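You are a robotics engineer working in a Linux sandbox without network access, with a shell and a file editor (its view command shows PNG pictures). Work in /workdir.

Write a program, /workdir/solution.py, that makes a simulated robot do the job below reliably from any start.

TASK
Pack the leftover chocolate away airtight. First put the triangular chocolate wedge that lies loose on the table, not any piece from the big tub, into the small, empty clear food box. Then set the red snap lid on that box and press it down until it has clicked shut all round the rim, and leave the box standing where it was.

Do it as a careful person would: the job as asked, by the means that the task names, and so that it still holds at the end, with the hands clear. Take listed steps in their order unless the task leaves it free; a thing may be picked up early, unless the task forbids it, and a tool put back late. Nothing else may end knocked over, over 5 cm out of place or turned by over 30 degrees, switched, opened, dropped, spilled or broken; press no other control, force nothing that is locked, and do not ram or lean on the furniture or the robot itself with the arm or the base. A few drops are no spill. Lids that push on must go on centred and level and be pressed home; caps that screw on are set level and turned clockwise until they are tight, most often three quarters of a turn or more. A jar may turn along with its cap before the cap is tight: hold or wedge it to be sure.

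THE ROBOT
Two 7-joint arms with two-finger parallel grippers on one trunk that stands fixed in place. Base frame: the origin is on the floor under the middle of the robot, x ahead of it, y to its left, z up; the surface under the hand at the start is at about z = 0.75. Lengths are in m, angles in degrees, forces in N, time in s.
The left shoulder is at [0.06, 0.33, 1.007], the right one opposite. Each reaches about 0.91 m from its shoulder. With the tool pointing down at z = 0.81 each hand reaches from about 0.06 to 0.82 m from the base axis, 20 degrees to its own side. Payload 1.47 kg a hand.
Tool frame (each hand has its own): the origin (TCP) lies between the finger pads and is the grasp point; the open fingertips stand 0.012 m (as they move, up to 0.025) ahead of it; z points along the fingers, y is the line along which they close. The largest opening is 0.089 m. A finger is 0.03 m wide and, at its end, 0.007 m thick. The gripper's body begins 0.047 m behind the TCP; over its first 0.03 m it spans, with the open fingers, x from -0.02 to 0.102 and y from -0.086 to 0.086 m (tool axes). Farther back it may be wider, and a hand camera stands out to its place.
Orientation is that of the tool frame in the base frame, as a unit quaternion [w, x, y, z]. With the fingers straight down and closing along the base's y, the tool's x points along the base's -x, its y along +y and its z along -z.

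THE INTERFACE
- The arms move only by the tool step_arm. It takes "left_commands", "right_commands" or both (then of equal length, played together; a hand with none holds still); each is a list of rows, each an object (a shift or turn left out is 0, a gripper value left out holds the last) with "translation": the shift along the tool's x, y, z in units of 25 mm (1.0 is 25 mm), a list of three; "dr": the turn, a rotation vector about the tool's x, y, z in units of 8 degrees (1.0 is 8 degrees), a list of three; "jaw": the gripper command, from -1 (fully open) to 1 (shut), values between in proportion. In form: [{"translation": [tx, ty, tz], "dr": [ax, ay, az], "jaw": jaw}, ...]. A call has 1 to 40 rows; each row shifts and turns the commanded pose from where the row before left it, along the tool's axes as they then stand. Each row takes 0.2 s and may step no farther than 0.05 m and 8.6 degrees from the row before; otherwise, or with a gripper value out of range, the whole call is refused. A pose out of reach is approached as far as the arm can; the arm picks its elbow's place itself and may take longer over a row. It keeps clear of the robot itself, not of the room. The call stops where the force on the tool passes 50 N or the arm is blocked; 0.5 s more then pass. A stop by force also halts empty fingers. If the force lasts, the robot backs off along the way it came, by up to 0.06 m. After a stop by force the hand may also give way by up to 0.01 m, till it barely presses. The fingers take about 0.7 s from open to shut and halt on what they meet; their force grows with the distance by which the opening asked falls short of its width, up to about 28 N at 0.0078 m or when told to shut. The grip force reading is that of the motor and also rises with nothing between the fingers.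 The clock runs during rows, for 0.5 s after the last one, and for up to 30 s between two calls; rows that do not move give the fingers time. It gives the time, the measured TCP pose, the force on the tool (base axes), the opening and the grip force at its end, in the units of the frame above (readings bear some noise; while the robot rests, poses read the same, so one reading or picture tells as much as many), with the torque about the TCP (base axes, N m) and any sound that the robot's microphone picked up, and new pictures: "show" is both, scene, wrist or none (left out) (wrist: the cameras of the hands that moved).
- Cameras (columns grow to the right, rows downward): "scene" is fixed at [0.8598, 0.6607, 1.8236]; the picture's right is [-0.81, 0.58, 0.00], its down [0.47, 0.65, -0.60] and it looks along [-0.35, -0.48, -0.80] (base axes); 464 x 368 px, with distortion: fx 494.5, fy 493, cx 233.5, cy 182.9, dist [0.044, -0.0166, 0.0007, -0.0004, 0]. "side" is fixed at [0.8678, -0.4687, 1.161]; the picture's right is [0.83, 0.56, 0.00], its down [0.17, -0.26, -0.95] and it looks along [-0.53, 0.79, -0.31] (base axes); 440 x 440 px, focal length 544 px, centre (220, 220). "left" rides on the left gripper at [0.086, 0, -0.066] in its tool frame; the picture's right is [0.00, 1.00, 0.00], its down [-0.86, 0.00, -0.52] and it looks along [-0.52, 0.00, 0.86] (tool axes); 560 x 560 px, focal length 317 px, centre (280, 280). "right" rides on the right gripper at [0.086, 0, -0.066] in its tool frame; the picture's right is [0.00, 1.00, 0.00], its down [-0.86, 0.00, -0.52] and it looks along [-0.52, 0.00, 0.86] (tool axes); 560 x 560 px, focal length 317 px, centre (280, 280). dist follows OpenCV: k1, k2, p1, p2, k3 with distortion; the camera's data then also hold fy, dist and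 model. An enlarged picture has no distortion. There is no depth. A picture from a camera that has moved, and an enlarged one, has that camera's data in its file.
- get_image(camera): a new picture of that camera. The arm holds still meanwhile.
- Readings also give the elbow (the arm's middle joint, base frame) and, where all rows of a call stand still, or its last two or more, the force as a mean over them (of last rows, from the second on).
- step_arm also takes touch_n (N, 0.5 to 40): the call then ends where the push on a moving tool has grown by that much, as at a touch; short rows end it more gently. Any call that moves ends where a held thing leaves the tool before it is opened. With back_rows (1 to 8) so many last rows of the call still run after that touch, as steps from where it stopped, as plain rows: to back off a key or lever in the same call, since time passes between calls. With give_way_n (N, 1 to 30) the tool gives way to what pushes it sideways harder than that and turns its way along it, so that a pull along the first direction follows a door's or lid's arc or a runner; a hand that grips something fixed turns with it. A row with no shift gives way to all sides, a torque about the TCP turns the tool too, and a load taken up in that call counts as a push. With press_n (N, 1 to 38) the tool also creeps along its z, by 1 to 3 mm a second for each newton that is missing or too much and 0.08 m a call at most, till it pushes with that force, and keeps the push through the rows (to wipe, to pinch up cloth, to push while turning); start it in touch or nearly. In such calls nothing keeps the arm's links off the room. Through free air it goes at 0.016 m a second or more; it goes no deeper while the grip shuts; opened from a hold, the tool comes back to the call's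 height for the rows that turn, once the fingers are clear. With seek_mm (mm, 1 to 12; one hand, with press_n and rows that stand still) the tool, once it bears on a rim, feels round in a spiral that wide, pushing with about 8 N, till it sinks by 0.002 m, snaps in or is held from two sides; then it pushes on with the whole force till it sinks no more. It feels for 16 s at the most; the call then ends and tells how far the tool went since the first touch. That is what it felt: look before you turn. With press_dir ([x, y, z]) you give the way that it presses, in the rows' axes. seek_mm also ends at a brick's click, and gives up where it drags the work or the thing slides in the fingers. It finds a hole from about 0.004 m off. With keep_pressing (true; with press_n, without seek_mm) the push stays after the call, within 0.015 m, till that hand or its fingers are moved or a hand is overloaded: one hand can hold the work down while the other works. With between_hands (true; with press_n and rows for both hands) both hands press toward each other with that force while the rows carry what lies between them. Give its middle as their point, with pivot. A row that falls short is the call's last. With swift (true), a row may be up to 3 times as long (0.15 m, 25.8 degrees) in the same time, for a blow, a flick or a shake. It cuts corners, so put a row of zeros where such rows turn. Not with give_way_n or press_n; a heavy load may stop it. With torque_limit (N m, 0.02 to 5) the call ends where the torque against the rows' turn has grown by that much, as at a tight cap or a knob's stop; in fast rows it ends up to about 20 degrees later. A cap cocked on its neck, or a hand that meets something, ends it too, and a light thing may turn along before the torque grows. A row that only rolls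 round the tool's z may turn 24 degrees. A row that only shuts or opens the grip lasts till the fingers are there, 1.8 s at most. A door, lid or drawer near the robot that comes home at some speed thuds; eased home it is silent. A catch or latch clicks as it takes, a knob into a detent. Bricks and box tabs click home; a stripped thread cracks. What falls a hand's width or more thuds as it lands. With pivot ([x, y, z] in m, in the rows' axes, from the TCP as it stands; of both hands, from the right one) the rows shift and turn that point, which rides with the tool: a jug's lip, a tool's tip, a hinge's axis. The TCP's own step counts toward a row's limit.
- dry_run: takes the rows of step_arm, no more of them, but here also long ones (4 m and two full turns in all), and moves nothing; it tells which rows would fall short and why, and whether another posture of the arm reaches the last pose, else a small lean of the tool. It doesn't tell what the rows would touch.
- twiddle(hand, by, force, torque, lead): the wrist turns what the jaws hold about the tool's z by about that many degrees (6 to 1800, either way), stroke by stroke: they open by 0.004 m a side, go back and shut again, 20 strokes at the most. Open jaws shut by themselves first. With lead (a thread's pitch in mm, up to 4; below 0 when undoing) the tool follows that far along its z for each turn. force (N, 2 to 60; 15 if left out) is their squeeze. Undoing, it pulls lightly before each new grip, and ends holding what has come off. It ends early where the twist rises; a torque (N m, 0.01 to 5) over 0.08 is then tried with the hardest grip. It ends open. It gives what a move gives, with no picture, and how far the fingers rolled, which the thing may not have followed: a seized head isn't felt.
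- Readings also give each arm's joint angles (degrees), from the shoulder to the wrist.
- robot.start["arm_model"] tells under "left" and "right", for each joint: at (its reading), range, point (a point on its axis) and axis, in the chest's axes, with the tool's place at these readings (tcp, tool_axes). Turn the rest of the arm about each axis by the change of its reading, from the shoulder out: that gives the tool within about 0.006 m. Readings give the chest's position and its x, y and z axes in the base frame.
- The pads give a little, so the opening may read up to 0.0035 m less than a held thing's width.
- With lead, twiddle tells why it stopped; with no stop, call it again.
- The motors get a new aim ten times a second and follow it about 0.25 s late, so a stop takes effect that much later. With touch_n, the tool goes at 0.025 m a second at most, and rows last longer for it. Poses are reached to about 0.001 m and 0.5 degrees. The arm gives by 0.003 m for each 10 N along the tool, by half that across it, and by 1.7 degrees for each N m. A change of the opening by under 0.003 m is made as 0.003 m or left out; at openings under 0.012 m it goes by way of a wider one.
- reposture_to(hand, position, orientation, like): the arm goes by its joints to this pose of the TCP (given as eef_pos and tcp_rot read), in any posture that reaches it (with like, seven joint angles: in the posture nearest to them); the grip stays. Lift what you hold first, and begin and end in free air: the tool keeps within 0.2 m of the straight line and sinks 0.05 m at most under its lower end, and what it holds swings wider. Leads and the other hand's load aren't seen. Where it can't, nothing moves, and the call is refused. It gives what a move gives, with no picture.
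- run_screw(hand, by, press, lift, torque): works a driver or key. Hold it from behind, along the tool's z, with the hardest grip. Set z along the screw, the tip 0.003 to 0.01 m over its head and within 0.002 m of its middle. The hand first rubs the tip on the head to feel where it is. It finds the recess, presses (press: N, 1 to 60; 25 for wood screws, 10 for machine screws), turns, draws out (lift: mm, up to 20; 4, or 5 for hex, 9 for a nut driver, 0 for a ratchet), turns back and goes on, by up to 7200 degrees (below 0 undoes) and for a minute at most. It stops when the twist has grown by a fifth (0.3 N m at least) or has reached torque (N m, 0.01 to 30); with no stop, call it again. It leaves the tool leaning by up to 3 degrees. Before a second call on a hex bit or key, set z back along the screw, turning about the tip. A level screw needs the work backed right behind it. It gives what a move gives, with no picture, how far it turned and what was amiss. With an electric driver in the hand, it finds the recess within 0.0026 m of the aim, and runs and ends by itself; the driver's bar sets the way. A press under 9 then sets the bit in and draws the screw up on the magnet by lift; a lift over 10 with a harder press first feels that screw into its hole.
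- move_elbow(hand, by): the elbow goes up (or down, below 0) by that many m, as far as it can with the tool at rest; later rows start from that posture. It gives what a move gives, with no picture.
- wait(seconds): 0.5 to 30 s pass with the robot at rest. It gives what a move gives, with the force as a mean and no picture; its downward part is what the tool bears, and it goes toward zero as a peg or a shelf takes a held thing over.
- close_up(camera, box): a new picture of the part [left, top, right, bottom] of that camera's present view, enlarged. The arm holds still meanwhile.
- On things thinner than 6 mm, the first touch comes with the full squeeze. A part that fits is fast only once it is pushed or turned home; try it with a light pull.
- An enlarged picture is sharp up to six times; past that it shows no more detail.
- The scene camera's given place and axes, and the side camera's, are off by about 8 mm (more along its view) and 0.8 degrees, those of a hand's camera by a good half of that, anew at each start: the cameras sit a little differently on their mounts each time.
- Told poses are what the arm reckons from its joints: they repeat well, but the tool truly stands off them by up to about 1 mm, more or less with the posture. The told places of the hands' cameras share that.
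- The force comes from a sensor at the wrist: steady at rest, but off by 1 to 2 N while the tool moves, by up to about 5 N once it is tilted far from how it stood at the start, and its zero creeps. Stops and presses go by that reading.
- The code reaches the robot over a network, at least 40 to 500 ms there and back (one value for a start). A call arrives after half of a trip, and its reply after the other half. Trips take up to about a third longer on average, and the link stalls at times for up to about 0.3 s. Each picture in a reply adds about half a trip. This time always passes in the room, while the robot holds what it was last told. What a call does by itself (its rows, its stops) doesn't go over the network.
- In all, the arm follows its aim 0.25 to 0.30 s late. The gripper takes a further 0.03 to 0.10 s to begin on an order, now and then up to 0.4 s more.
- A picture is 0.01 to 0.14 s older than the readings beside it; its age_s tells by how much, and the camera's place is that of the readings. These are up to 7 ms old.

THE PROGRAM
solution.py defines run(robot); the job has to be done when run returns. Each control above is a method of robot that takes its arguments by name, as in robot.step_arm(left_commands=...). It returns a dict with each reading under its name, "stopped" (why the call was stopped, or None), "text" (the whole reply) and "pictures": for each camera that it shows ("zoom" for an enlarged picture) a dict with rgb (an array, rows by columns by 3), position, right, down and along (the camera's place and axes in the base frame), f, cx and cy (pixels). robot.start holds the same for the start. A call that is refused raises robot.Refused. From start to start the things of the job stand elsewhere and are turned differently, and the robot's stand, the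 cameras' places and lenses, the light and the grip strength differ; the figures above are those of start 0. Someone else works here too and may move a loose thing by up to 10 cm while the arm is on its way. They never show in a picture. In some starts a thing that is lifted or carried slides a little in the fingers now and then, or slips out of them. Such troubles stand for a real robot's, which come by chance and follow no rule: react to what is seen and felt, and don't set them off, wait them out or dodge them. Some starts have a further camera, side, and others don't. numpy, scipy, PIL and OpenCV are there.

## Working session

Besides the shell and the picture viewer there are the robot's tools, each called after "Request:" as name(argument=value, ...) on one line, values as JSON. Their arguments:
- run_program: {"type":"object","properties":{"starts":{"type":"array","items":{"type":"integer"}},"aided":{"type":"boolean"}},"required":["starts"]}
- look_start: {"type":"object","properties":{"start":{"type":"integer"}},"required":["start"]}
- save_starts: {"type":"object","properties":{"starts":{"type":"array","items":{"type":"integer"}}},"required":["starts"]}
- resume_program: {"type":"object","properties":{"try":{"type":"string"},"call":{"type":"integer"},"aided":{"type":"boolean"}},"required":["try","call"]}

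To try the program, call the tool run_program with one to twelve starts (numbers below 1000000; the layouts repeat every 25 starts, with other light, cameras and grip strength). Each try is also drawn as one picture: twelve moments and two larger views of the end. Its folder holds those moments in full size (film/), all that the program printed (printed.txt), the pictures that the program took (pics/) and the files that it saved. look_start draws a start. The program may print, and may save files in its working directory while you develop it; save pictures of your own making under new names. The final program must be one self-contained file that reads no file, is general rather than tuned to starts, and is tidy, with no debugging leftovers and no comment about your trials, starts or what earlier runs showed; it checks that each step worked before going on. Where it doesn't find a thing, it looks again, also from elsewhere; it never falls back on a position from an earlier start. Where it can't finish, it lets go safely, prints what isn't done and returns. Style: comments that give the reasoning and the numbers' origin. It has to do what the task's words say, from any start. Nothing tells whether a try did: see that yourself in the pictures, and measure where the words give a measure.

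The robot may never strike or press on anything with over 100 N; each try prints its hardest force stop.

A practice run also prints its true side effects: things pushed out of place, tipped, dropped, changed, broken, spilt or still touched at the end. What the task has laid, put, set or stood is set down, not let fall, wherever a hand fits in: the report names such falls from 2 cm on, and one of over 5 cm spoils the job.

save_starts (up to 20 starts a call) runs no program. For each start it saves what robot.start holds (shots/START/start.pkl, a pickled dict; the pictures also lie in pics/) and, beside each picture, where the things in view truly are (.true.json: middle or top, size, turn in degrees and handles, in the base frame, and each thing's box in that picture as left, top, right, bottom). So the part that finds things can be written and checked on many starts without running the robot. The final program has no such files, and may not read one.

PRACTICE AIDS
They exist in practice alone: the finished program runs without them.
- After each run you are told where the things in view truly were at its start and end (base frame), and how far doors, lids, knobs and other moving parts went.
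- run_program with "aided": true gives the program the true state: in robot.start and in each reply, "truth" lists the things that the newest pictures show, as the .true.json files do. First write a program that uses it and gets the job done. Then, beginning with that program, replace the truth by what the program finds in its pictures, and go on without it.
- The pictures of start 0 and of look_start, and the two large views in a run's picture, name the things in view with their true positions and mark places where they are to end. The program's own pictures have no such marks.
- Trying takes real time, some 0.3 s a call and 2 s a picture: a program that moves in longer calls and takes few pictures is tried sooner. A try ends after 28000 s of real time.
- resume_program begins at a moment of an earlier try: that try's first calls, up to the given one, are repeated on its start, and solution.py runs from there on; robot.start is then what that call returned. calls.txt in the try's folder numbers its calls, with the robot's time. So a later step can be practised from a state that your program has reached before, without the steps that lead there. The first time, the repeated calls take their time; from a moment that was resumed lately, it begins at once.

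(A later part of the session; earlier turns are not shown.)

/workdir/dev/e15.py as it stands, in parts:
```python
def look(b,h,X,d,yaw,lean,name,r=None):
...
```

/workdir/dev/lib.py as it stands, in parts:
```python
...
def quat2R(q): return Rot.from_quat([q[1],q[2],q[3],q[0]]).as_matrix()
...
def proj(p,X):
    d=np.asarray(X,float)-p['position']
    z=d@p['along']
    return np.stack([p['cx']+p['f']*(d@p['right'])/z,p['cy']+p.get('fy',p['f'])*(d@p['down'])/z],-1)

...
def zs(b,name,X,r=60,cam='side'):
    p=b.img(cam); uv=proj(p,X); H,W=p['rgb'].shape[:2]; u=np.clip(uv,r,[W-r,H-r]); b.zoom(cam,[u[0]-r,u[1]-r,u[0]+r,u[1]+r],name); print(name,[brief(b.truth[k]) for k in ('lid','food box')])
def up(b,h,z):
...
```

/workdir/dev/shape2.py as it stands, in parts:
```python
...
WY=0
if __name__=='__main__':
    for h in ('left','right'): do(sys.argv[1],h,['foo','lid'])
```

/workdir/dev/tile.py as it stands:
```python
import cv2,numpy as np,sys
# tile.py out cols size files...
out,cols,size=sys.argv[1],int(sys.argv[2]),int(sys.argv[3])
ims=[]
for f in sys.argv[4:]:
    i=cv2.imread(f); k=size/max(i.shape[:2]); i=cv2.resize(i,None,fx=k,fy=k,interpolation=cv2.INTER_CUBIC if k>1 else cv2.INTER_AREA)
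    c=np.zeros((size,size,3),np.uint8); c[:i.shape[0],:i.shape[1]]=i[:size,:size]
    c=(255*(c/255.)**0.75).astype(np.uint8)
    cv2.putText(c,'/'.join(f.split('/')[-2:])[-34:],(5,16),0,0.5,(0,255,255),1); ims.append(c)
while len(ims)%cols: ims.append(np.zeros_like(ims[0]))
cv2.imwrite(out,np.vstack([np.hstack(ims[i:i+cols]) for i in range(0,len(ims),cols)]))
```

View /workdir/view/a.png

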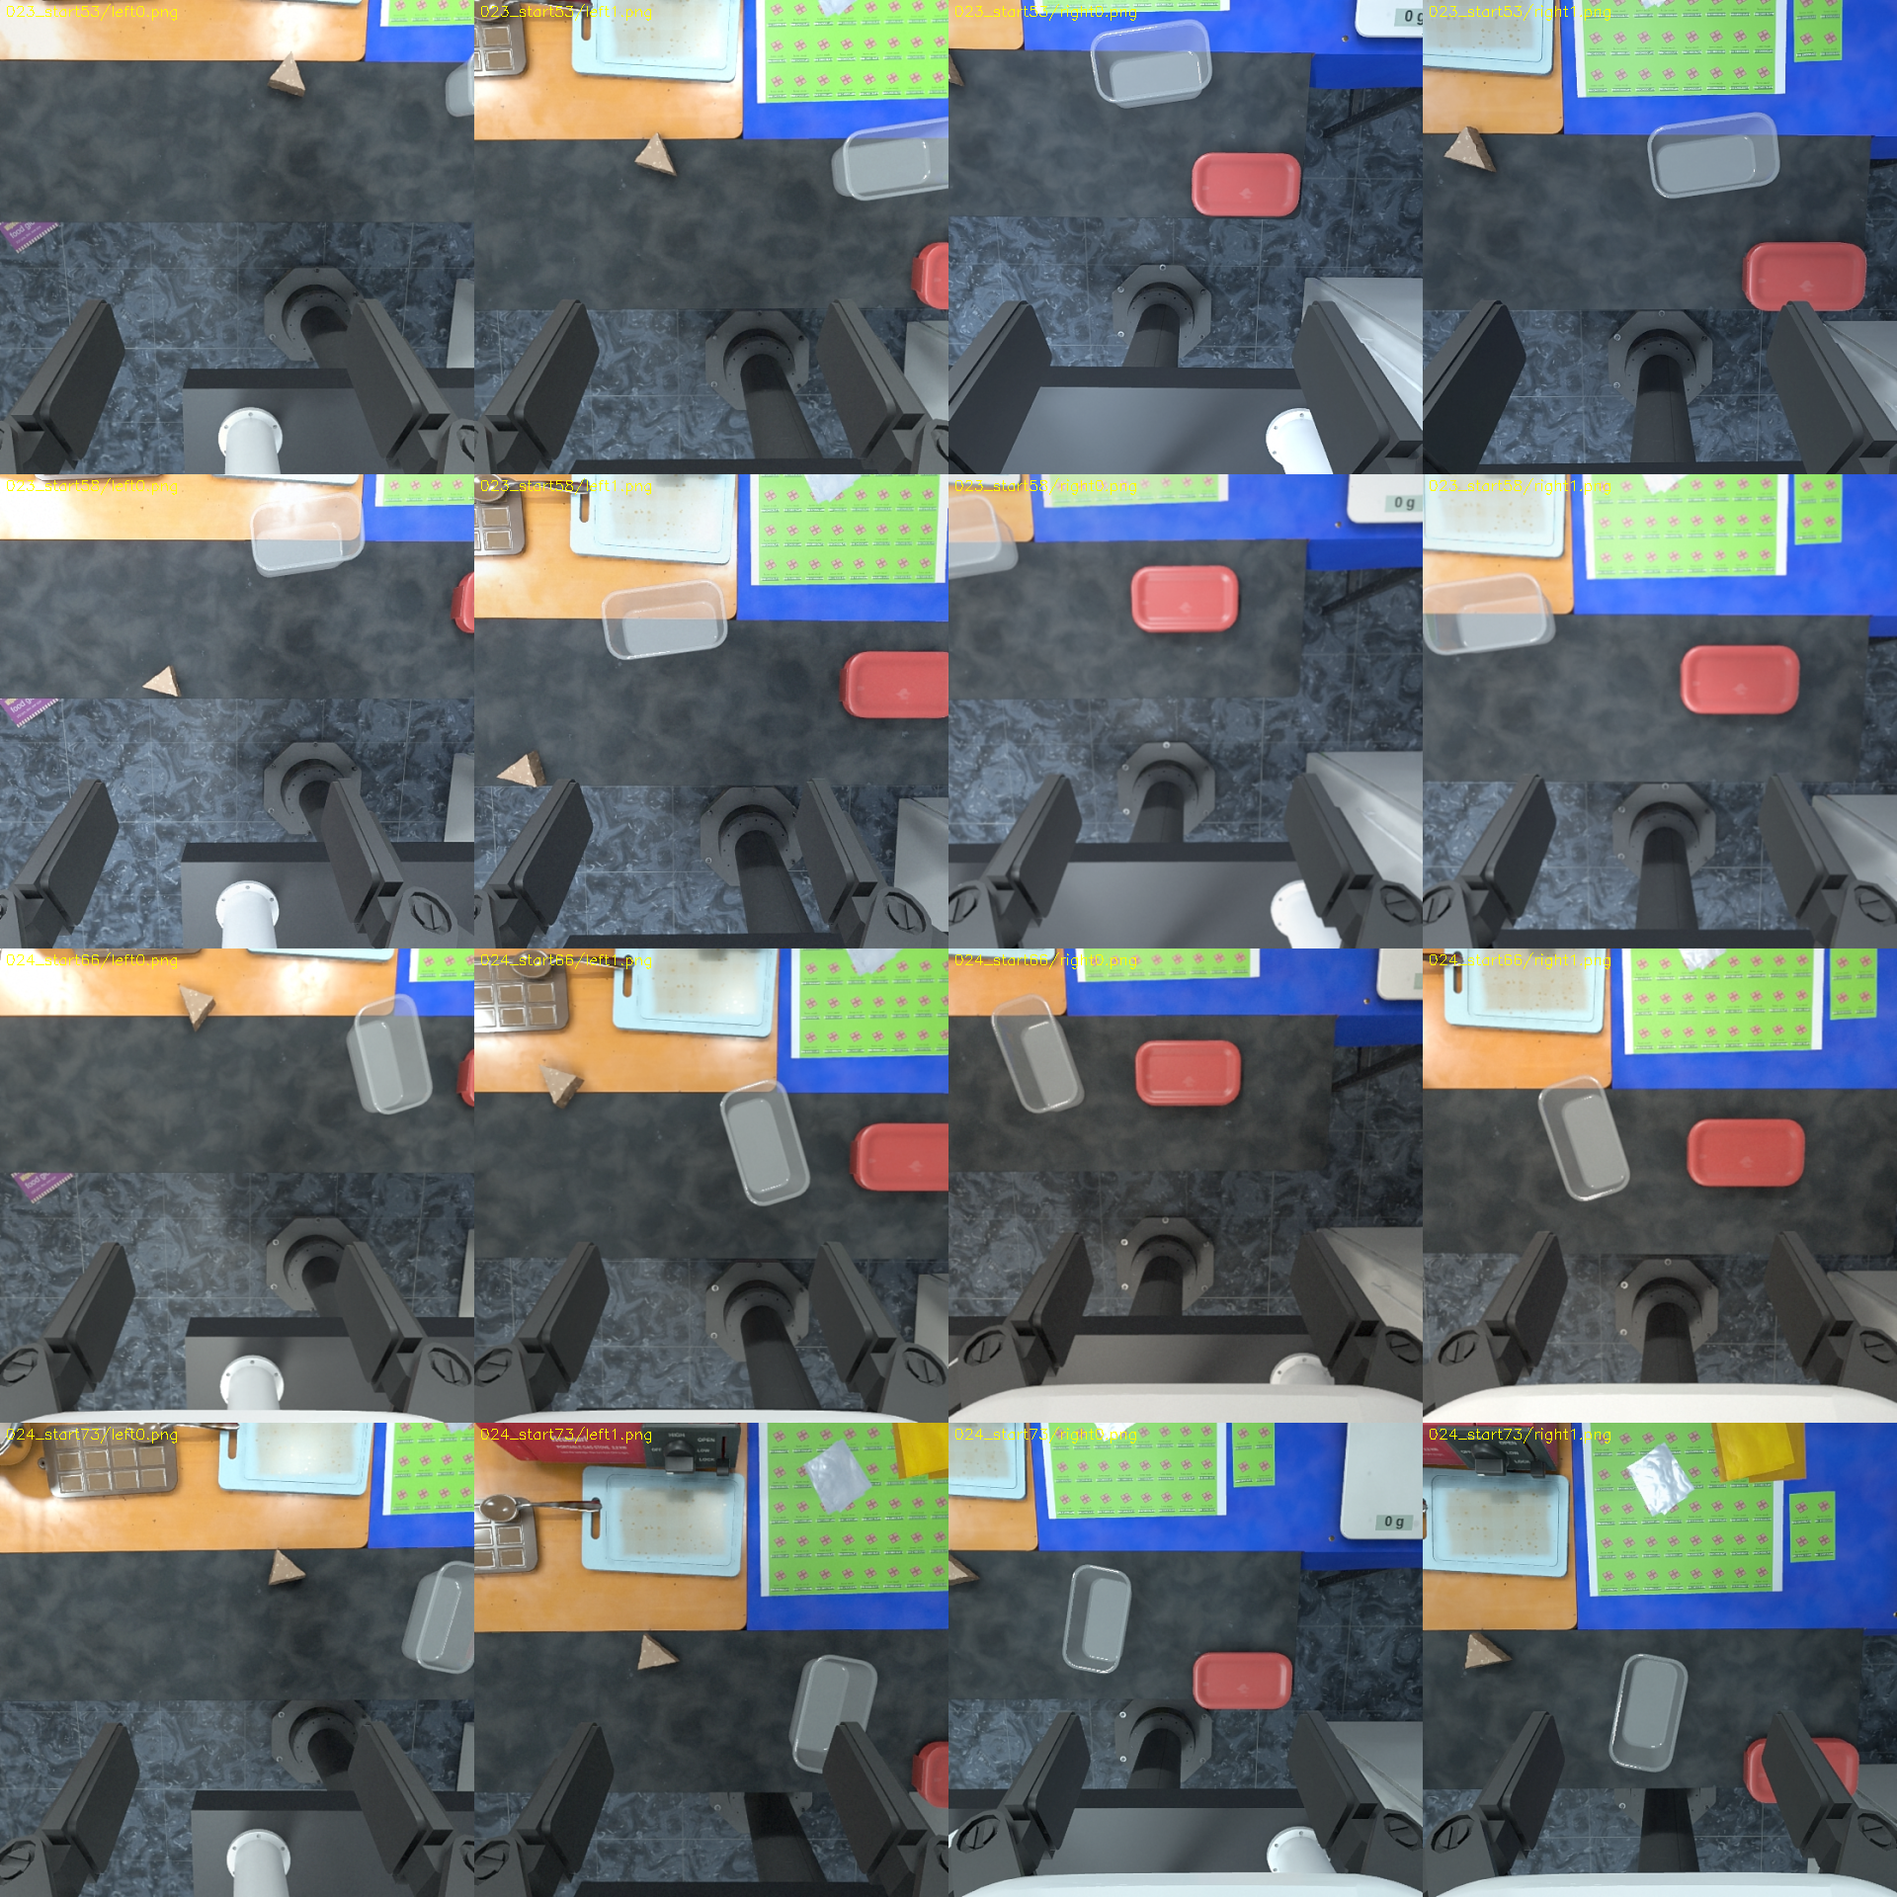

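```bash
cd /workdir; cat > dev/col.py <<'E'
import sys,glob; sys.path.insert(0,'dev')
from lib import *
crops=[]
for f in sorted(glob.glob('runs/02[34]*/left1.pkl')+glob.glob('runs/02[34]*/right1.pkl')):
    p=pickle.load(open(f,'rb')); T=p['truth']; im=p['rgb'].astype(float); out=f[9:24]
    def ch(c): s=c.sum(); return f"{np.round(c).astype(int)} rb{(c[0]-c[2])/s:+.2f} rg{(c[0]-c[1])/s:+.2f}"
    for n,z,r in (('chocolate wedge',0.773,3),('lid',0.774,15)):
        if n not in T: continue
        u,v=np.round(proj(p,[*T[n]['centre'][:2],z])).astype(int)
        if 25<u<535 and 25<v<350:
            if n[0]=='c':
                w=im[v-9:v+9,u-9:u+9].reshape(-1,3); w=w[w[:,0]>=np.percentile(w[:,0],60)]
            else: w=im[v-r:v+r,u-r:u+r].reshape(-1,3)
            out+=' '+n[0]+ch(np.median(w,0))
    t=im[150:330].reshape(-1,3); t=t[(t.max(1)-t.min(1)<0.35*t.max(1))&(t.max(1)<110)]
    if 'left' in f: print(out,'T',ch(np.median(t,0)))
    else: print(out,'T',ch(np.median(t,0))) if int(f[14:16])%3==0 else 0
E
python dev/col.py
```

```text
start50/left1.p c[137 117  94] rb+0.12 rg+0.06 l[145  53  49] rb+0.39 rg+0.37 T [38 44 45] rb-0.06 rg-0.05
start51/left1.p c[149 125  91] rb+0.16 rg+0.07 l[151  53  46] rb+0.42 rg+0.39 T [33 37 35] rb-0.02 rg-0.04
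start51/right1. l[162  62  60] rb+0.36 rg+0.35 T [38 44 48] rb-0.08 rg-0.05
start52/left1.p c[181 146 109] rb+0.17 rg+0.08 T [60 65 63] rb-0.02 rg-0.03
start53/left1.p c[189 167 142] rb+0.09 rg+0.04 T [46 54 58] rb-0.08 rg-0.05
start54/left1.p c[180 174 153] rb+0.05 rg+0.01 l[177  73  75] rb+0.31 rg+0.32 T [45 59 66] rb-0.12 rg-0.08
start54/right1. c[210 173 140] rb+0.13 rg+0.07 l[206  77  72] rb+0.38 rg+0.36 T [49 53 54] rb-0.03 rg-0.03
start55/left1.p c[129 125 107] rb+0.06 rg+0.01 l[133  55  55] rb+0.32 rg+0.32 T [36 47 52] rb-0.12 rg-0.08
start56/left1.p c[152 121  98] rb+0.14 rg+0.08 T [38 39 42] rb-0.03 rg-0.01
start57/left1.p c[151 127 102] rb+0.13 rg+0.06 T [37 41 42] rb-0.04 rg-0.03
start57/right1. c[210 182 152] rb+0.11 rg+0.05 T [48 55 58] rb-0.06 rg-0.04
start58/left1.p c[206 181 156] rb+0.09 rg+0.05 l[195  74  75] rb+0.35 rg+0.35 T [49 56 62] rb-0.08 rg-0.04
start59/left1.p c[218 193 164] rb+0.09 rg+0.04 T [55 63 66] rb-0.06 rg-0.04
start60/left1.p c[151 124  95] rb+0.15 rg+0.07 l[136  46  42] rb+0.42 rg+0.40 T [35 38 38] rb-0.03 rg-0.03
start60/right1. l[155  64  60] rb+0.34 rg+0.33 T [30 35 36] rb-0.06 rg-0.05
start61/left1.p T [36 41 43] rb-0.06 rg-0.04
start62/left1.p c[132 119 102] rb+0.08 rg+0.04 T [29 36 40] rb-0.10 rg-0.07
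start63/left1.p T [35 40 42] rb-0.06 rg-0.04
start63/right1. l[156  59  58] rb+0.36 rg+0.36 T [36 43 46] rb-0.08 rg-0.06
start64/left1.p c[120 104  86] rb+0.11 rg+0.05 T [34 41 44] rb-0.08 rg-0.06
start65/left1.p c[146 127 103] rb+0.11 rg+0.05 l[136  48  45] rb+0.40 rg+0.38 T [33 39 40] rb-0.06 rg-0.05
start66/left1.p c[182 157 128] rb+0.12 rg+0.05 l[176  63  59] rb+0.39 rg+0.38 T [41 47 49] rb-0.06 rg-0.04
start66/right1. l[175  61  55] rb+0.41 rg+0.39 T [43 45 45] rb-0.02 rg-0.02
start67/left1.p l[134  47  46] rb+0.39 rg+0.38 T [33 38 40] rb-0.06 rg-0.05
start68/left1.p c[149 123  97] rb+0.14 rg+0.07 T [41 47 49] rb-0.06 rg-0.04
start69/left1.p c[141 126 113] rb+0.07 rg+0.04 T [32 39 45] rb-0.11 rg-0.06
start69/right1. c[150 128 107] rb+0.11 rg+0.06 l[136  49  49] rb+0.37 rg+0.37 T [38 43 47] rb-0.07 rg-0.04
start70/left1.p c[148 131 117] rb+0.08 rg+0.04 T [34 41 48] rb-0.11 rg-0.06
start73/left1.p c[141 125 102] rb+0.11 rg+0.04 T [32 38 41] rb-0.08 rg-0.05
start74/left1.p c[194 169 141] rb+0.11 rg+0.05 l[192  72  69] rb+0.37 rg+0.36 T [48 56 58] rb-0.06 rg-0.05
start91/left1.p c[198 174 150] rb+0.09 rg+0.05 l[171  63  62] rb+0.37 rg+0.36 T [44 51 55] rb-0.07 rg-0.05
```

```bash
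cd /workdir; python - <<'E'
import sys,glob; sys.path.insert(0,'dev')
from lib import *
P=[];A=[]
for f in glob.glob('runs/02[234]*/*.pkl'):
    p=pickle.load(open(f,'rb')); h='left' if '/left' in f else 'right'
    R=quat2R(p['last'][h+'_tcp_rot']); P.append(R.T@(p['position']-p['last'][h+'_eef_pos'])); A.append(R.T@p['along'])
print(np.mean(P,0),np.std(P,0),np.mean(A,0),np.std(A,0),np.degrees(np.arctan2(-np.mean(A,0)[0],np.mean(A,0)[2])))
E
mkdir -p src; cat > src/1_base.py <<'E'
"""Put the loose chocolate wedge into the small clear box, then snap the red lid shut on it.

The three things are found by fitting their outlines to pictures from the hand cameras.  The lid's
skirt has only half a millimetre of play on the box, while a hand camera sits several millimetres
off its told place, so each hand first calibrates its camera on a thing of known shape.  Every step
is checked by sight or touch; one that did not work is begun again from a fresh look.

Poses are 4 x 4 matrices in the base frame; lengths are in m, angles in degrees, forces in N.
"""
import itertools
from collections import namedtuple

import cv2
import numpy as np
from numpy.linalg import inv, norm
from scipy.ndimage import gaussian_filter1d
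from scipy.spatial.transform import Rotation


class Setback(Exception):
    """A step did not go as planned and has to be begun again."""


# ---------------------------------------------------------------------------------------- geometry

def frame(position, axes):
    pose = np.eye(4)
    pose[:3, :3], pose[:3, 3] = axes, position
    return pose


def shift(x=0.0, y=0.0, z=0.0):
    return frame([x, y, z], np.eye(3))


def turn(x=0.0, y=0.0, z=0.0):
    return frame([0, 0, 0], Rotation.from_rotvec([x, y, z], degrees=True).as_matrix())


def nudge(six):
    """The pose for a small shift and rotation vector."""
    return shift(*six[:3]) @ turn(*six[3:])


def carried(pose, points):
    return np.asarray(points) @ pose[:3, :3].T + pose[:3, 3]


def turn_of(pose):
    return Rotation.from_matrix(pose[:3, :3]).as_rotvec(degrees=True)


def bearing(vector):
    return np.degrees(np.arctan2(vector[1], vector[0]))


def slant(pose):
    """How far the pose's z axis is off the upward vertical."""
    return np.degrees(np.arccos(np.clip(pose[2, 2], -1, 1)))


def apart(a, b):
    """The level distance between two poses."""
    return norm(a[:2, 3] - b[:2, 3])


def rounded_loop(length, width, radius, z):
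    """Points round a rectangle with round corners; length and width are half sizes."""
    angles = np.radians([corner + step for corner in range(0, 360, 90) for step in np.linspace(0, 90, 13)])
    signs = np.repeat([(1, 1), (-1, 1), (-1, -1), (1, -1)], 13, axis=0)
    points = signs * [length - radius, width - radius] + radius * np.c_[np.cos(angles), np.sin(angles)]
    return np.c_[points, np.full(len(points), z)]


def block(xs, ys, zs):
    return np.array(list(itertools.product(xs, ys, zs)))


# --------------------------------------------------------------------------------------- the robot

TABLE = 0.75                          # height of the table top, from the robot's description
DOWN = np.diag([-1.0, 1, -1, 1])      # the tool with its fingers straight down
FULL_OPENING = 0.089
# The hand camera in the tool frame, as described: its columns are the picture's right, down and view.
CAMERA = shift(0.086, 0, -0.066) @ turn(y=-31.2) @ turn(z=90)
# Things are framed 8 degrees above the picture's middle, where the fingers do not hide them.
GAZE = 23.0
# Standard deviations (shift, rotation) of a hand camera's true place: as mounted, after calibration,
# and from one arm posture to the next.
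MOUNTED = np.array([0.005, 0.005, 0.010, 0.5, 0.5, 0.5])
CALIBRATED = np.array([0.0002, 0.0002, 0.0003, 0.03, 0.03, 0.03])
POSTURE = np.array([0.0003, 0.0003, 0.0003, 0.05, 0.05, 0.05])


def fingertip(opening):
    """How far the fingertips stand ahead of the TCP: they swing on an arc (gauged on the table top)."""
    return np.interp(opening, [0, 0.015, 0.03, 0.05, 0.07, 0.089],
                     [0.0243, 0.0253, 0.0252, 0.0230, 0.0187, 0.0123])


def finger_corners(opening):
    """Both fingers in the tool frame: 0.03 wide, 0.007 thick at the end, flaring toward the knuckle."""
    tip, inner = fingertip(opening), opening / 2
    levels = ((0, 0.008), (0.035, 0.015), (0.06, 0.036))
    one = np.vstack([block((-0.016, 0.016), (inner, inner + thick), [tip - back]) for back, thick in levels])
    return [one, one * [1, -1, 1]]


# -------------------------------------------------------------------------------------- the things
# Each thing's frame has its origin in the middle of its footprint.  The sizes were measured by fitting
# these very shapes to enlarged pictures taken from several sides and distances.

RIM = 0.061                           # height of the box
RIM_SIZE = (0.0810, 0.0451, 0.0263)   # half length, half width and corner radius of its rim
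LID_SIZE = (0.0847, 0.0489, 0.0301)   # the same of the lid
SKIRT_FOOT = 0.010                    # the lid stands on a tab at each end; its skirt begins this high
LID_TOP = 0.027                       # top of the lid's raised border
PANEL = 0.0233                        # top of the sunken panel within the border
WEDGE_CORNERS = np.array([(-0.0125, 0.0331), (-0.0170, -0.0276), (0.0295, -0.0054)])
WEDGE_THICKNESS = 0.023


def band(size, low, high, top):
    """An upright band with a shoulder of 1.4 mm at its top, as both the rim and the lid have."""
    return np.vstack([rounded_loop(*size, low), rounded_loop(*size, high),
                      rounded_loop(*(np.array(size) - 0.0014), top)])


def between(value, low, high, soft):
    return np.clip(np.minimum(value - low, high - value) / soft + 0.5, 0, 1)


def tints(rgb):
    """Red over green and green over blue, as shares of the brightness."""
    total = rgb.sum(-1) + 10
    return (rgb[..., 0] - rgb[..., 1]) / total, (rgb[..., 1] - rgb[..., 2]) / total


def falling(profiles):
    """How fast a level falls, per pixel, along profiles that are sampled every half pixel."""
    return -2 * gaussian_filter1d(profiles, 1.5, axis=1, order=1)


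class Box:
    """Clear plastic: its rim shows as a whitish band on any coloured or dark ground."""
    name, size, top = "box", RIM_SIZE, RIM
    parts = [band(RIM_SIZE, 0.0576, 0.0596, RIM)]
    rests, yaws, tile, roughness = [np.eye(4)], range(0, 180, 4), 0.3, 0.00025

    @staticmethod
    def colour(rgb):
        red, yellow = tints(rgb)
        return between(red, -0.2, 0.16, 0.06) * between(yellow, -0.35, 0.14, 0.06)

    @staticmethod
    def edge(profiles):
        return falling(profiles.min(-1))


class Lid:
    """Pure red: green and blue are equally low, unlike in the orange table top."""
    name, size, top = "lid", LID_SIZE, LID_TOP
    parts = [band(LID_SIZE, 0.0104, 0.0248, LID_TOP)] + [
        block((end * 0.082, end * 0.0846), (-0.025, 0.025), (0, 0.02)) for end in (1, -1)]
    rests, yaws, tile, roughness = [np.eye(4)], range(0, 180, 4), 0.3, 0.00025

    @staticmethod
    def colour(rgb):
        red, yellow = tints(rgb)
        return between(red, 0.18, 1, 0.08) * between(yellow, -0.06, 0.09, 0.04)

    @staticmethod
    def edge(profiles):
        red, green, blue = np.moveaxis(profiles, -1, 0)
        return falling(red - green - np.abs(green - blue))


def wedge_sides():
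    """For each flank of the wedge: its outward normal, its distance from the middle, the far corner."""
    for i in range(3):
        first, second, far = np.roll(WEDGE_CORNERS, -i, axis=0)
        along = (second - first) / norm(second - first)
        outward = np.array([along[1], -along[0]])
        yield outward, first @ outward, far


class Wedge:
    """Tan on top and brown on its broken flanks, which are uneven by a millimetre."""
    name, top = "wedge", WEDGE_THICKNESS
    parts = [np.array([(x, y, z) for x, y in WEDGE_CORNERS for z in (0, WEDGE_THICKNESS)])]
    # It lies on a face; after a fall it may lie on the other face or stand on a flank.
    rests = [np.eye(4), shift(z=WEDGE_THICKNESS) @ turn(x=180)] + [
        shift(z=distance) @ turn(y=90) @ turn(z=-bearing(outward)) @ shift(z=-WEDGE_THICKNESS / 2)
        for outward, distance, _ in wedge_sides()]
    yaws, tile, roughness = range(0, 360, 8), 0.06, 0.0008

    @staticmethod
    def colour(rgb):
        red, yellow = tints(rgb)
        unglared = between(rgb[..., 0], 25, 250, 16)
        return between(red, 0.04, 0.24, 0.04) * between(yellow, 0.02, 0.15, 0.04) * unglared

    @staticmethod
    def edge(profiles):
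        """Glare can make the table top tan too, so any step in colour with tan inside it counts."""
        tan = Wedge.colour(profiles)
        step = norm(falling(16 * np.sqrt(profiles)), axis=-1)
        return step * np.roll(tan, 4, axis=1) * (1 - 0.8 * np.roll(tan, -4, axis=1))


def gap_to(thing, pose, points):
    """The least level distance of those points that are low enough to meet the box or the lid."""
    local = carried(inv(pose), points)
    length, width, radius = thing.size
    beyond = np.abs(local[local[:, 2] < thing.top + 0.004, :2]) - [length - radius, width - radius]
    return np.min(norm(np.maximum(beyond, 0), axis=1) - radius, initial=1.0)


E
cat > src/2_sight.py <<'E'
# ------------------------------------------------------------------------------------------ seeing

# How far a fit may take a thing from its first guess (standard deviations along and about its axes).
STANDING = np.array([0.02, 0.02, 0.0001, 0.01, 0.01, 10])
FREE = np.array([0.02, 0.02, 0.01, 5, 5, 10])

Sighting = namedtuple("Sighting", "pose seen support colour mount")


class Eye:
    """What is known of one hand's camera: its offset from the told place, and its colour cast."""

    def __init__(self):
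        self.mount, self.doubt, self.gain = np.eye(4), MOUNTED, None

    def balanced(self, rgb):
        """The picture in true colours; the nearly grey parts of the first picture give the cast."""
        rgb = rgb.astype(np.float32)
        if self.gain is None:
            pixels = rgb.reshape(-1, 3)
            brightest = pixels.max(1)
            grey = pixels[(np.ptp(pixels, axis=1) < 0.35 * brightest) & (brightest > 20) & (brightest < 240)]
            cast = np.median(grey / grey.mean(1, keepdims=True), axis=0) if len(grey) else np.ones(3)
            self.gain = (1 / cast).astype(np.float32)
        return rgb * self.gain


class View:
    """One picture from a hand's camera, with a mask of what the hand itself does not hide."""

    def __init__(self, eye, picture, opening):
        self.eye, self.rgb = eye, eye.balanced(picture["rgb"])
        axes = Rotation.from_matrix(np.c_[picture["right"], picture["down"], picture["along"]])
        self.told = frame(picture["position"], axes.as_matrix())
        self.tool = self.told @ inv(CAMERA)
        self.focal, self.centre = picture["f"], np.array([picture["cx"], picture["cy"]]) - 0.5
        self.free = np.zeros(self.rgb.shape[:2], np.uint8)
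        self.free[3:-3, 3:-3] = 1
        body = block((-0.02, 0.04), (-0.086, 0.086), (-0.047, -0.06))
        self.hide(finger_corners(opening) + [body], self.tool, 0.002 + eye.doubt[0])

    @property
    def camera(self):
        return self.told @ self.eye.mount

    def pixels(self, local):
        """Where points in the camera's frame show."""
        return self.centre + self.focal * local[..., :2] / np.maximum(local[..., 2:], 0.005)

    def project(self, points):
        return self.pixels(carried(inv(self.camera), points))

    def hide(self, parts, pose, margin):
        """Mask convex parts that are in the way; the margin is sized for things 0.1 m from the lens."""
        for part in parts:
            hull = cv2.convexHull(np.round(self.project(carried(pose, part))).astype(np.int32))
            cv2.fillConvexPoly(self.free, hull, 0)
            cv2.polylines(self.free, [hull], True, 0, int(2 * margin * self.focal / 0.1) + 1)

    def sample(self, pixels):
        """The colours at a table of pixels, and which of them are in free view."""
        where = pixels.astype(np.float32)
        return (cv2.remap(self.rgb, where, None, cv2.INTER_LINEAR, borderMode=cv2.BORDER_REPLICATE),
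                cv2.remap(self.free, where, None, cv2.INTER_NEAREST) > 0)


def outline(thing, flatten, spacing):
    """Evenly spaced points of the thing that lie on its silhouette under the projection `flatten`,
    with the silhouette's outward normals.  A thing is a union of convex parts."""
    hulls, points, normals = [], [], []
    for part in thing.parts:
        flat = flatten(part)
        order = cv2.convexHull(flat.astype(np.float32), returnPoints=False).ravel()
        corners, ring = flat[order], part[np.r_[order, order[0]]]
        sides = np.roll(corners, -1, axis=0) - corners
        outward = sides[:, ::-1] * [1, -1] / np.maximum(norm(sides, axis=1, keepdims=True), 1e-12)
        run = np.r_[0, np.cumsum(norm(np.diff(ring, axis=0), axis=1))]
        marks = np.arange(spacing / 2, run[-1], spacing)
        points.append(np.column_stack([np.interp(marks, run, column) for column in ring.T]))
        normals.append(outward[np.searchsorted(run, marks) - 1])
        hulls.append((outward, (outward * corners).sum(1)))
    for i, j in itertools.permutations(range(len(hulls)), 2):
        uncovered = (flatten(points[i]) @ hulls[j][0].T > hulls[j][1]).any(1)
        points[i], normals[i] = points[i][uncovered], normals[i][uncovered]
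    return np.vstack(points), np.vstack(normals)


def match_edges(view, thing, relative, reach):
    """Seek the thing's edge across its expected outline, as far as `reach` (m) to either side.

    Gives, for the outline's points in free view: the point, its normal, the pixel of the best edge,
    whether there is an edge at all; and the share of the outline that is in view."""
    points, normals = outline(thing, lambda part: view.pixels(carried(relative, part)), 0.003)
    local = carried(relative, points)
    pixels, scale = view.pixels(local), view.focal / np.maximum(local[:, 2], 0.02)
    limits = np.maximum(reach * scale, 2.5)
    steps = np.arange(-np.ceil(limits.max()) - 3, np.ceil(limits.max()) + 3.1, 0.5)
    lines = pixels[:, None] + steps[:, None] * normals[:, None]
    # Three parallel profiles even out the grain.
    samples = [view.sample(lines + side * normals[:, None, ::-1] * [1, -1]) for side in (-1.5, 0, 1.5)]
    strength, free = thing.edge(sum(colours for colours, _ in samples) / 3), samples[1][1]
    # Of two like edges the nearer is the likelier.
    nearness = np.maximum(1 - (steps / limits[:, None]) ** 2, 0) ** 0.5
    best = np.clip(np.argmax(strength * nearness * free, axis=1), 1, len(steps) - 2)
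    before, peak, after = (strength[np.arange(len(best)), best + k] for k in (-1, 0, 1))
    vertex = np.clip((before - after) / np.minimum(before - 2 * peak + after, -1e-6), -2, 2) / 4
    found = pixels + (steps[best] + vertex)[:, None] * normals
    real = (peak > 2) & (peak > 0.9 * np.maximum(before, after)) & (np.abs(steps[best]) < limits)
    seen = free[:, len(steps) // 2]
    return points[seen], normals[seen], found[seen], real[seen], seen.mean()


def fit(views, thing, guess, freedom, reach=0.005):
    """Move the thing from `guess` till its outline lies on the edges in all views (of one camera).

    Gauss-Newton on the thing's pose, the camera's mount and a small error of each arm posture, each
    held by its own standard deviation.  The search narrows from `reach` to a millimetre, and edges
    that do not agree with the rest lose their weight."""
    eye = views[0].eye
    spread = np.concatenate([freedom, eye.doubt] + [POSTURE] * len(views))
    state = np.zeros(len(spread))

    def relative(i):
        camera = views[i].camera @ nudge(state[6:12] + state[12 + 6 * i:18 + 6 * i])
        return inv(camera) @ guess @ nudge(state[:6])

    def misses(i, points, normals, found):
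        """How far (m) each point lies outside its edge, and the direction in which that grows."""
        local = carried(relative(i), points)
        miss = ((views[i].pixels(local) - found) * normals).sum(1) * local[:, 2] / views[i].focal
        return miss, np.c_[normals, -(normals * local[:, :2]).sum(1) / local[:, 2]], local

    for span in np.r_[reach, np.geomspace(reach, 4 * thing.roughness, 5)]:
        matches = [match_edges(view, thing, relative(i), span) for i, view in enumerate(views)]
        for _ in range(3):
            stiffness, pull = np.diag(spread ** -2.0), -state / spread ** 2
            for i, (points, normals, found, real, _) in enumerate(matches):
                miss, way, local = misses(i, points, normals, found)
                own_way = way @ relative(i)[:3, :3]
                slope = np.zeros((len(miss), len(state)))
                slope[:, :6] = np.c_[own_way, np.radians(np.cross(points, own_way))]
                slope[:, 6:12] = slope[:, 12 + 6 * i:18 + 6 * i] = -np.c_[way, np.radians(np.cross(local, way))]
                weight = real / ((span / 3) ** 2 + miss ** 2)
                stiffness += slope.T @ (slope * weight[:, None])
                pull -= slope.T @ (weight * miss)
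            state += np.linalg.solve(stiffness, pull)

    seen, support, colour = [], [], []
    for i, view in enumerate(views):
        points, normals, found, real, share = match_edges(view, thing, relative(i), 8 * thing.roughness)
        miss, _, local = misses(i, points, normals, found)
        close = np.abs(miss) < np.maximum(2.5 * thing.roughness, local[:, 2] / view.focal)
        inside = (points + thing.parts[0].mean(0)) / 2
        colours, free = view.sample(view.pixels(carried(relative(i), np.r_[inside, [[0, 0, 0]]]))[None])
        seen.append(share)
        support.append((real & close).sum() / max(len(real), 1))
        colour.append((thing.colour(colours) * free).sum() / max(free.sum(), 1))
    return Sighting(guess @ nudge(state[:6]), min(seen), min(support), min(colour),
                    eye.mount @ nudge(state[6:12]))


def convincing(sighting, seen=0.6):
    """Enough of the outline is in view, most of that lies on edges, and the colour within is right."""
    return sighting.seen >= seen and sighting.support >= 0.65 and sighting.colour >= 0.6


def candidates(view, thing, rests, floor, middle, radius):
    """The likeliest places for a thing that rests at height `floor`, within `radius` of `middle`.

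    The picture is laid onto the level of the thing's top, where the thing has its true size.  There
    its silhouette is slid, in all turns, over maps of the edges of each direction and of its colour.
    The silhouette changes with the line of sight, so it is worked out anew for each tile."""
    cell, border, level, lens = 0.002, 55, floor + thing.top, view.camera[:3, 3]
    count = int(radius / cell)
    ticks = np.arange(-count - border, count + border + 1) * cell
    xs, ys = np.meshgrid(middle[0] + ticks, middle[1] + ticks, indexing="ij")
    fine = view.project(np.dstack([cv2.resize(grid, None, fx=2, fy=2) for grid in (xs, ys)]
                                  + [np.full((2 * len(ticks),) * 2, level)]))
    colours, free = view.sample(fine)
    colours = cv2.resize(colours, xs.shape, interpolation=cv2.INTER_AREA)
    free = cv2.erode(free[::2, ::2].astype(np.uint8), np.ones((3, 3))) > 0
    along_x, along_y = (cv2.Sobel(np.sqrt(colours), cv2.CV_32F, 1 - axis, axis).T.T / 8 for axis in (1, 0))
    maps = []
    for angle in np.radians(np.arange(0, 180, 15)):
        across = norm(along_x * np.cos(angle) + along_y * np.sin(angle), axis=-1)
        lengthwise = norm(along_y * np.cos(angle) - along_x * np.sin(angle), axis=-1)
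        edge = np.maximum(across - 2 * lengthwise, 0)
        edge = edge / (edge + 0.3)
        maps.append(np.where(free, (edge + cv2.dilate(edge, np.ones((3, 3)))) / 2, 0.2).astype(np.float32))
    coloured = thing.colour(colours) * free
    maps.append(np.where(free, coloured, 0.3).astype(np.float32))

    best, side = [], int(thing.tile / cell)
    starts = range(border, len(ticks) - border, side)
    for i, j in itertools.product(starts, starts):
        rows, columns = (min(side, len(ticks) - border - start) for start in (i, j))
        if coloured[i:i + rows, j:j + columns].sum() * cell ** 2 < 0.0001:
            continue
        centre = np.array([xs[i + rows // 2, 0], ys[0, j + columns // 2]])
        for rest, yaw in itertools.product(rests, thing.yaws):
            pose = shift(*centre, floor) @ turn(z=yaw) @ rest

            def flatten(part):
                rays = carried(pose, part) - lens
                return (lens[:2] + rays[:, :2] * (level - lens[2]) / rays[:, 2:] - centre) / cell

            points, normals = outline(thing, flatten, thing.top / 6 + 0.002)
            marks = flatten(points)
            if np.abs(marks).max() >= border - 1:
                continue
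            kinds = np.round(bearing(normals.T) / 15).astype(int) % 12

            def mean_over(offsets, layers):
                return sum(maps[layer][i + a:i + a + rows, j + b:j + b + columns]
                           for (a, b), layer in zip(np.round(offsets).astype(int), layers)) / len(offsets)

            inside = (marks[::3] + marks.mean(0)) / 2
            score = mean_over(marks, kinds) * mean_over(inside, itertools.repeat(-1))
            a, b = np.unravel_index(score.argmax(), score.shape)
            best.append((score[a, b], shift(xs[i + a, 0] - centre[0], ys[0, j + b] - centre[1]) @ pose))
    chosen = []
    for _, pose in sorted(best, key=lambda entry: -entry[0]):
        if all(apart(pose, other) > 0.02 or norm(turn_of(inv(other) @ pose)) > 25 for other in chosen):
            chosen.append(pose)
            if len(chosen) == 3 + 2 * len(rests):
                break
    return chosen


def locate(view, thing, middle, radius, floor=TABLE, fallen=False):
    """The best convincing sighting of the thing within `radius` of `middle`, or None."""
    rests = thing.rests if fallen else thing.rests[:1]
    # A lid that has one tab off the table, or leans on something, is not level.
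    freedom = FREE if thing is Lid else STANDING
    sightings = [fit([view], thing, guess, freedom)
                 for guess in candidates(view, thing, rests, floor, middle, radius)]
    return max(filter(convincing, sightings), key=lambda s: s.support * s.seen ** 0.5, default=None)


E
cat > dev/tv.py <<'E'
import sys,glob,pickle,time
exec(open('src/1_base.py').read()+open('src/2_sight.py').read())
NAME={Box:'food box',Lid:'lid',Wedge:'chocolate wedge'}
def draw(view,thing,pose,im,col=(0,255,0)):
    rel=inv(view.camera)@pose
    P,N=outline(thing,lambda part:view.pixels(carried(rel,part)),0.003)
    for q in view.pixels(carried(rel,P)): cv2.circle(im,tuple(np.round(q).astype(int)),1,col,-1)
if __name__=='__main__':
  for f in sorted(sum((glob.glob(a) for a in sys.argv[1:]),[])):
    p=pickle.load(open(f,'rb')); eye=Eye(); v=View(eye,p,0.089); out=f[9:24]; im=p['rgb'][...,::-1].copy()
    for th in (Box,Lid,Wedge):
        t=p['truth'].get(NAME[th]); t0=time.time()
        c=candidates(v,th,th.rests[:1],TABLE,v.camera[:2,3],0.4)
        S=[fit([v],th,g,FREE if th is Lid else STANDING) for g in c]
        tr=np.array(t['centre'][:2]) if t else np.array([9,9.])
        uv=v.project([*tr,TABLE+th.top]); vis=(uv>25).all() and uv[0]<535 and uv[1]<340
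        good=[s for s in S if norm(s.pose[:2,3]-tr)<0.025]; bad=[s for s in S if norm(s.pose[:2,3]-tr)>=0.025]
        key=lambda s:(convincing(s),s.support*s.seen**.5)
        g=max(good,key=key,default=None); b=max(bad,key=key,default=None)
        fm=lambda s:f'{s.seen:.2f} {s.support:.2f} {s.colour:.2f}' if s else '--------------'
        out+=f' | {th.name[0]}{"v" if vis else " "} '+fm(g)+('+' if g and convincing(g) else '!' if vis else ' ')+f' {b.support if b else 0:.2f}'+('FALSE' if b and convincing(b) else '')+f' {time.time()-t0:.0f}s'
        for s in S:
            if convincing(s): draw(v,th,s.pose,im)
    im[v.free==0]//=2
    cv2.imwrite('/tmp/v_'+f[9:24].replace('/','_').replace('.','')+'.png',im)
    print(out,flush=True)
E
export OMP_NUM_THREADS=1 OPENBLAS_NUM_THREADS=1; python dev/tv.py 'runs/023_start5[38]/*.pkl'
```

```text
[ 8.59729323e-02  5.05170088e-05 -6.52507600e-02] [0.00098796 0.0004873  0.00178076] [-5.17172498e-01  4.16705252e-05  8.55888959e-01] [0.00099863 0.00106333 0.00060692] 31.142548362596834
start53/left0.p | b  --------------  0.72FALSE 1s | l  --------------  0.00 0s | wv 1.00 0.94 1.00+ 0.00 1s
start53/left1.p | bv 0.71 1.00 1.00+ 0.53 1s | l  --------------  0.32 1s | wv 1.00 0.96 0.97+ 0.56 1s
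start53/right0. | bv 1.00 1.00 1.00+ 0.62 1s | lv 1.00 1.00 1.00+ 0.13 1s | w  0.32 1.00 1.00  0.37 0s
start53/right1. | bv 1.00 0.55 1.00! 0.77 1s | lv 0.67 0.86 1.00+ 0.68 1s | wv 1.00 1.00 1.00+ 0.64 1s
start58/left0.p | bv 1.00 0.55 1.00! 0.51 1s | l  --------------  0.14 0s | wv 1.00 0.61 0.01! 0.84 1s
start58/left1.p | bv 1.00 1.00 1.00+ 0.47 1s | lv 0.78 0.99 1.00+ 0.22 0s | w  --------------  0.61 1s
start58/right0. | b  --------------  0.62 1s | lv 1.00 1.00 1.00+ 0.24 0s | w  --------------  0.58 1s
start58/right1. | bv 0.84 1.00 1.00+ 0.44 1s | lv 1.00 1.00 1.00+ 0.24 1s | w  --------------  0.60 1s
```

```bash
cd /workdir; python - <<'E'
import sys,glob; sys.path.insert(0,'dev')
from lib import *
for s in range(0,12):
    d=pickle.load(open(f'shots/{s}/start.pkl','rb')); o=''
    for h in ('left','right'):
        p=d['pictures'][h]; R=quat2R(d[h+'_tcp_rot']); o+=f"{np.round(R.T@(p['position']-d[h+'_eef_pos']),4)} {np.round(R.T@p['along'],3)} {p['f']} "
    print(s,o)
for f in sorted(glob.glob('runs/023_start5[0123]/*.pkl')):
    p=pickle.load(open(f,'rb')); h='left' if '/left' in f else 'right'
    R=quat2R(p['last'][h+'_tcp_rot']); print(f,np.round(R.T@(p['position']-p['last'][h+'_eef_pos']),4))
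E
python dev/tile.py view/a.png 3 560 /tmp/v_start53_left0p.png /tmp/v_start53_right1.png /tmp/v_start58_left0p.png
```

```text
0 [ 0.0867 -0.0001 -0.0666] [-0.516  0.001  0.856] 317.4 [ 0.086  -0.0007 -0.0655] [-0.518  0.     0.856] 317.4 
1 [ 0.0861  0.0003 -0.066 ] [-0.518  0.     0.856] 317.4 [ 0.0874  0.0006 -0.0652] [-0.518  0.001  0.855] 317.4 
2 [ 0.0865  0.     -0.0662] [-0.514  0.     0.858] 317.4 [ 0.0859 -0.0001 -0.0658] [-0.514  0.002  0.858] 317.4 
3 [ 0.0864  0.0002 -0.0666] [-0.518 -0.001  0.856] 317.4 [ 0.0873 -0.0001 -0.0653] [-0.517 -0.001  0.856] 317.4 
4 [ 0.0865 -0.0004 -0.0661] [-0.518 -0.001  0.855] 317.4 [ 0.0855  0.0008 -0.0653] [-0.518  0.     0.856] 317.4 
5 [ 0.0861  0.0001 -0.0661] [-0.517 -0.001  0.856] 317.4 [ 0.0869  0.001  -0.0655] [-0.517 -0.001  0.856] 317.4 
6 [ 0.0867 -0.0002 -0.0663] [-0.516  0.     0.857] 317.4 [ 0.0859 -0.0005 -0.0656] [-0.517 -0.     0.856] 317.4 
7 [ 0.0863 -0.0001 -0.0664] [-0.516 -0.     0.857] 317.4 [ 0.0866  0.0012 -0.0654] [-0.515  0.     0.857] 317.4 
8 [ 0.0865  0.0002 -0.066 ] [-0.518  0.002  0.855] 317.4 [ 0.0867 -0.0008 -0.0654] [-0.518  0.001  0.855] 317.4 
9 [ 0.0862 -0.0004 -0.066 ] [-0.516 -0.     0.856] 317.4 [ 0.0888  0.0011 -0.0642] [-0.517 -0.001  0.856] 317.4 
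10 [ 0.0865  0.0001 -0.0665] [-0.517 -0.001  0.856] 317.4 [ 0.0869 -0.0008 -0.0654] [-0.518 -0.001  0.855] 317.4 
11 [ 0.0862  0.     -0.0659] [-0.518 -0.002  0.855] 317.4 [ 0.0863 -0.0006 -0.0657] [-0.517 -0.003  0.856] 317.4 
runs/023_start50/left0.pkl [ 0.0862  0.0001 -0.0663]
runs/023_start50/left1.pkl [ 0.0863  0.0001 -0.0662]
runs/023_start50/right0.pkl [ 0.087  -0.0003 -0.0654]
runs/023_start50/right1.pkl [ 0.0868 -0.0003 -0.0654]
runs/023_start51/left0.pkl [ 0.0865 -0.0001 -0.0658]
runs/023_start51/left1.pkl [ 0.0864  0.0001 -0.0663]
runs/023_start51/right0.pkl [ 0.0851 -0.0002 -0.0659]
runs/023_start51/right1.pkl [ 0.0847  0.0006 -0.0655]
runs/023_start52/left0.pkl [ 0.0866  0.0001 -0.0663]
runs/023_start52/left1.pkl [ 0.0869 -0.     -0.0661]
runs/023_start52/right0.pkl [ 0.0857 -0.0009 -0.0656]
runs/023_start52/right1.pkl [ 0.0857 -0.0008 -0.0657]
runs/023_start53/left0.pkl [ 0.0864  0.0002 -0.0663]
runs/023_start53/left1.pkl [ 0.0863 -0.0007 -0.0661]
runs/023_start53/right0.pkl [ 0.0859 -0.001  -0.0659]
runs/023_start53/right1.pkl [ 0.0854 -0.0009 -0.0655]
```

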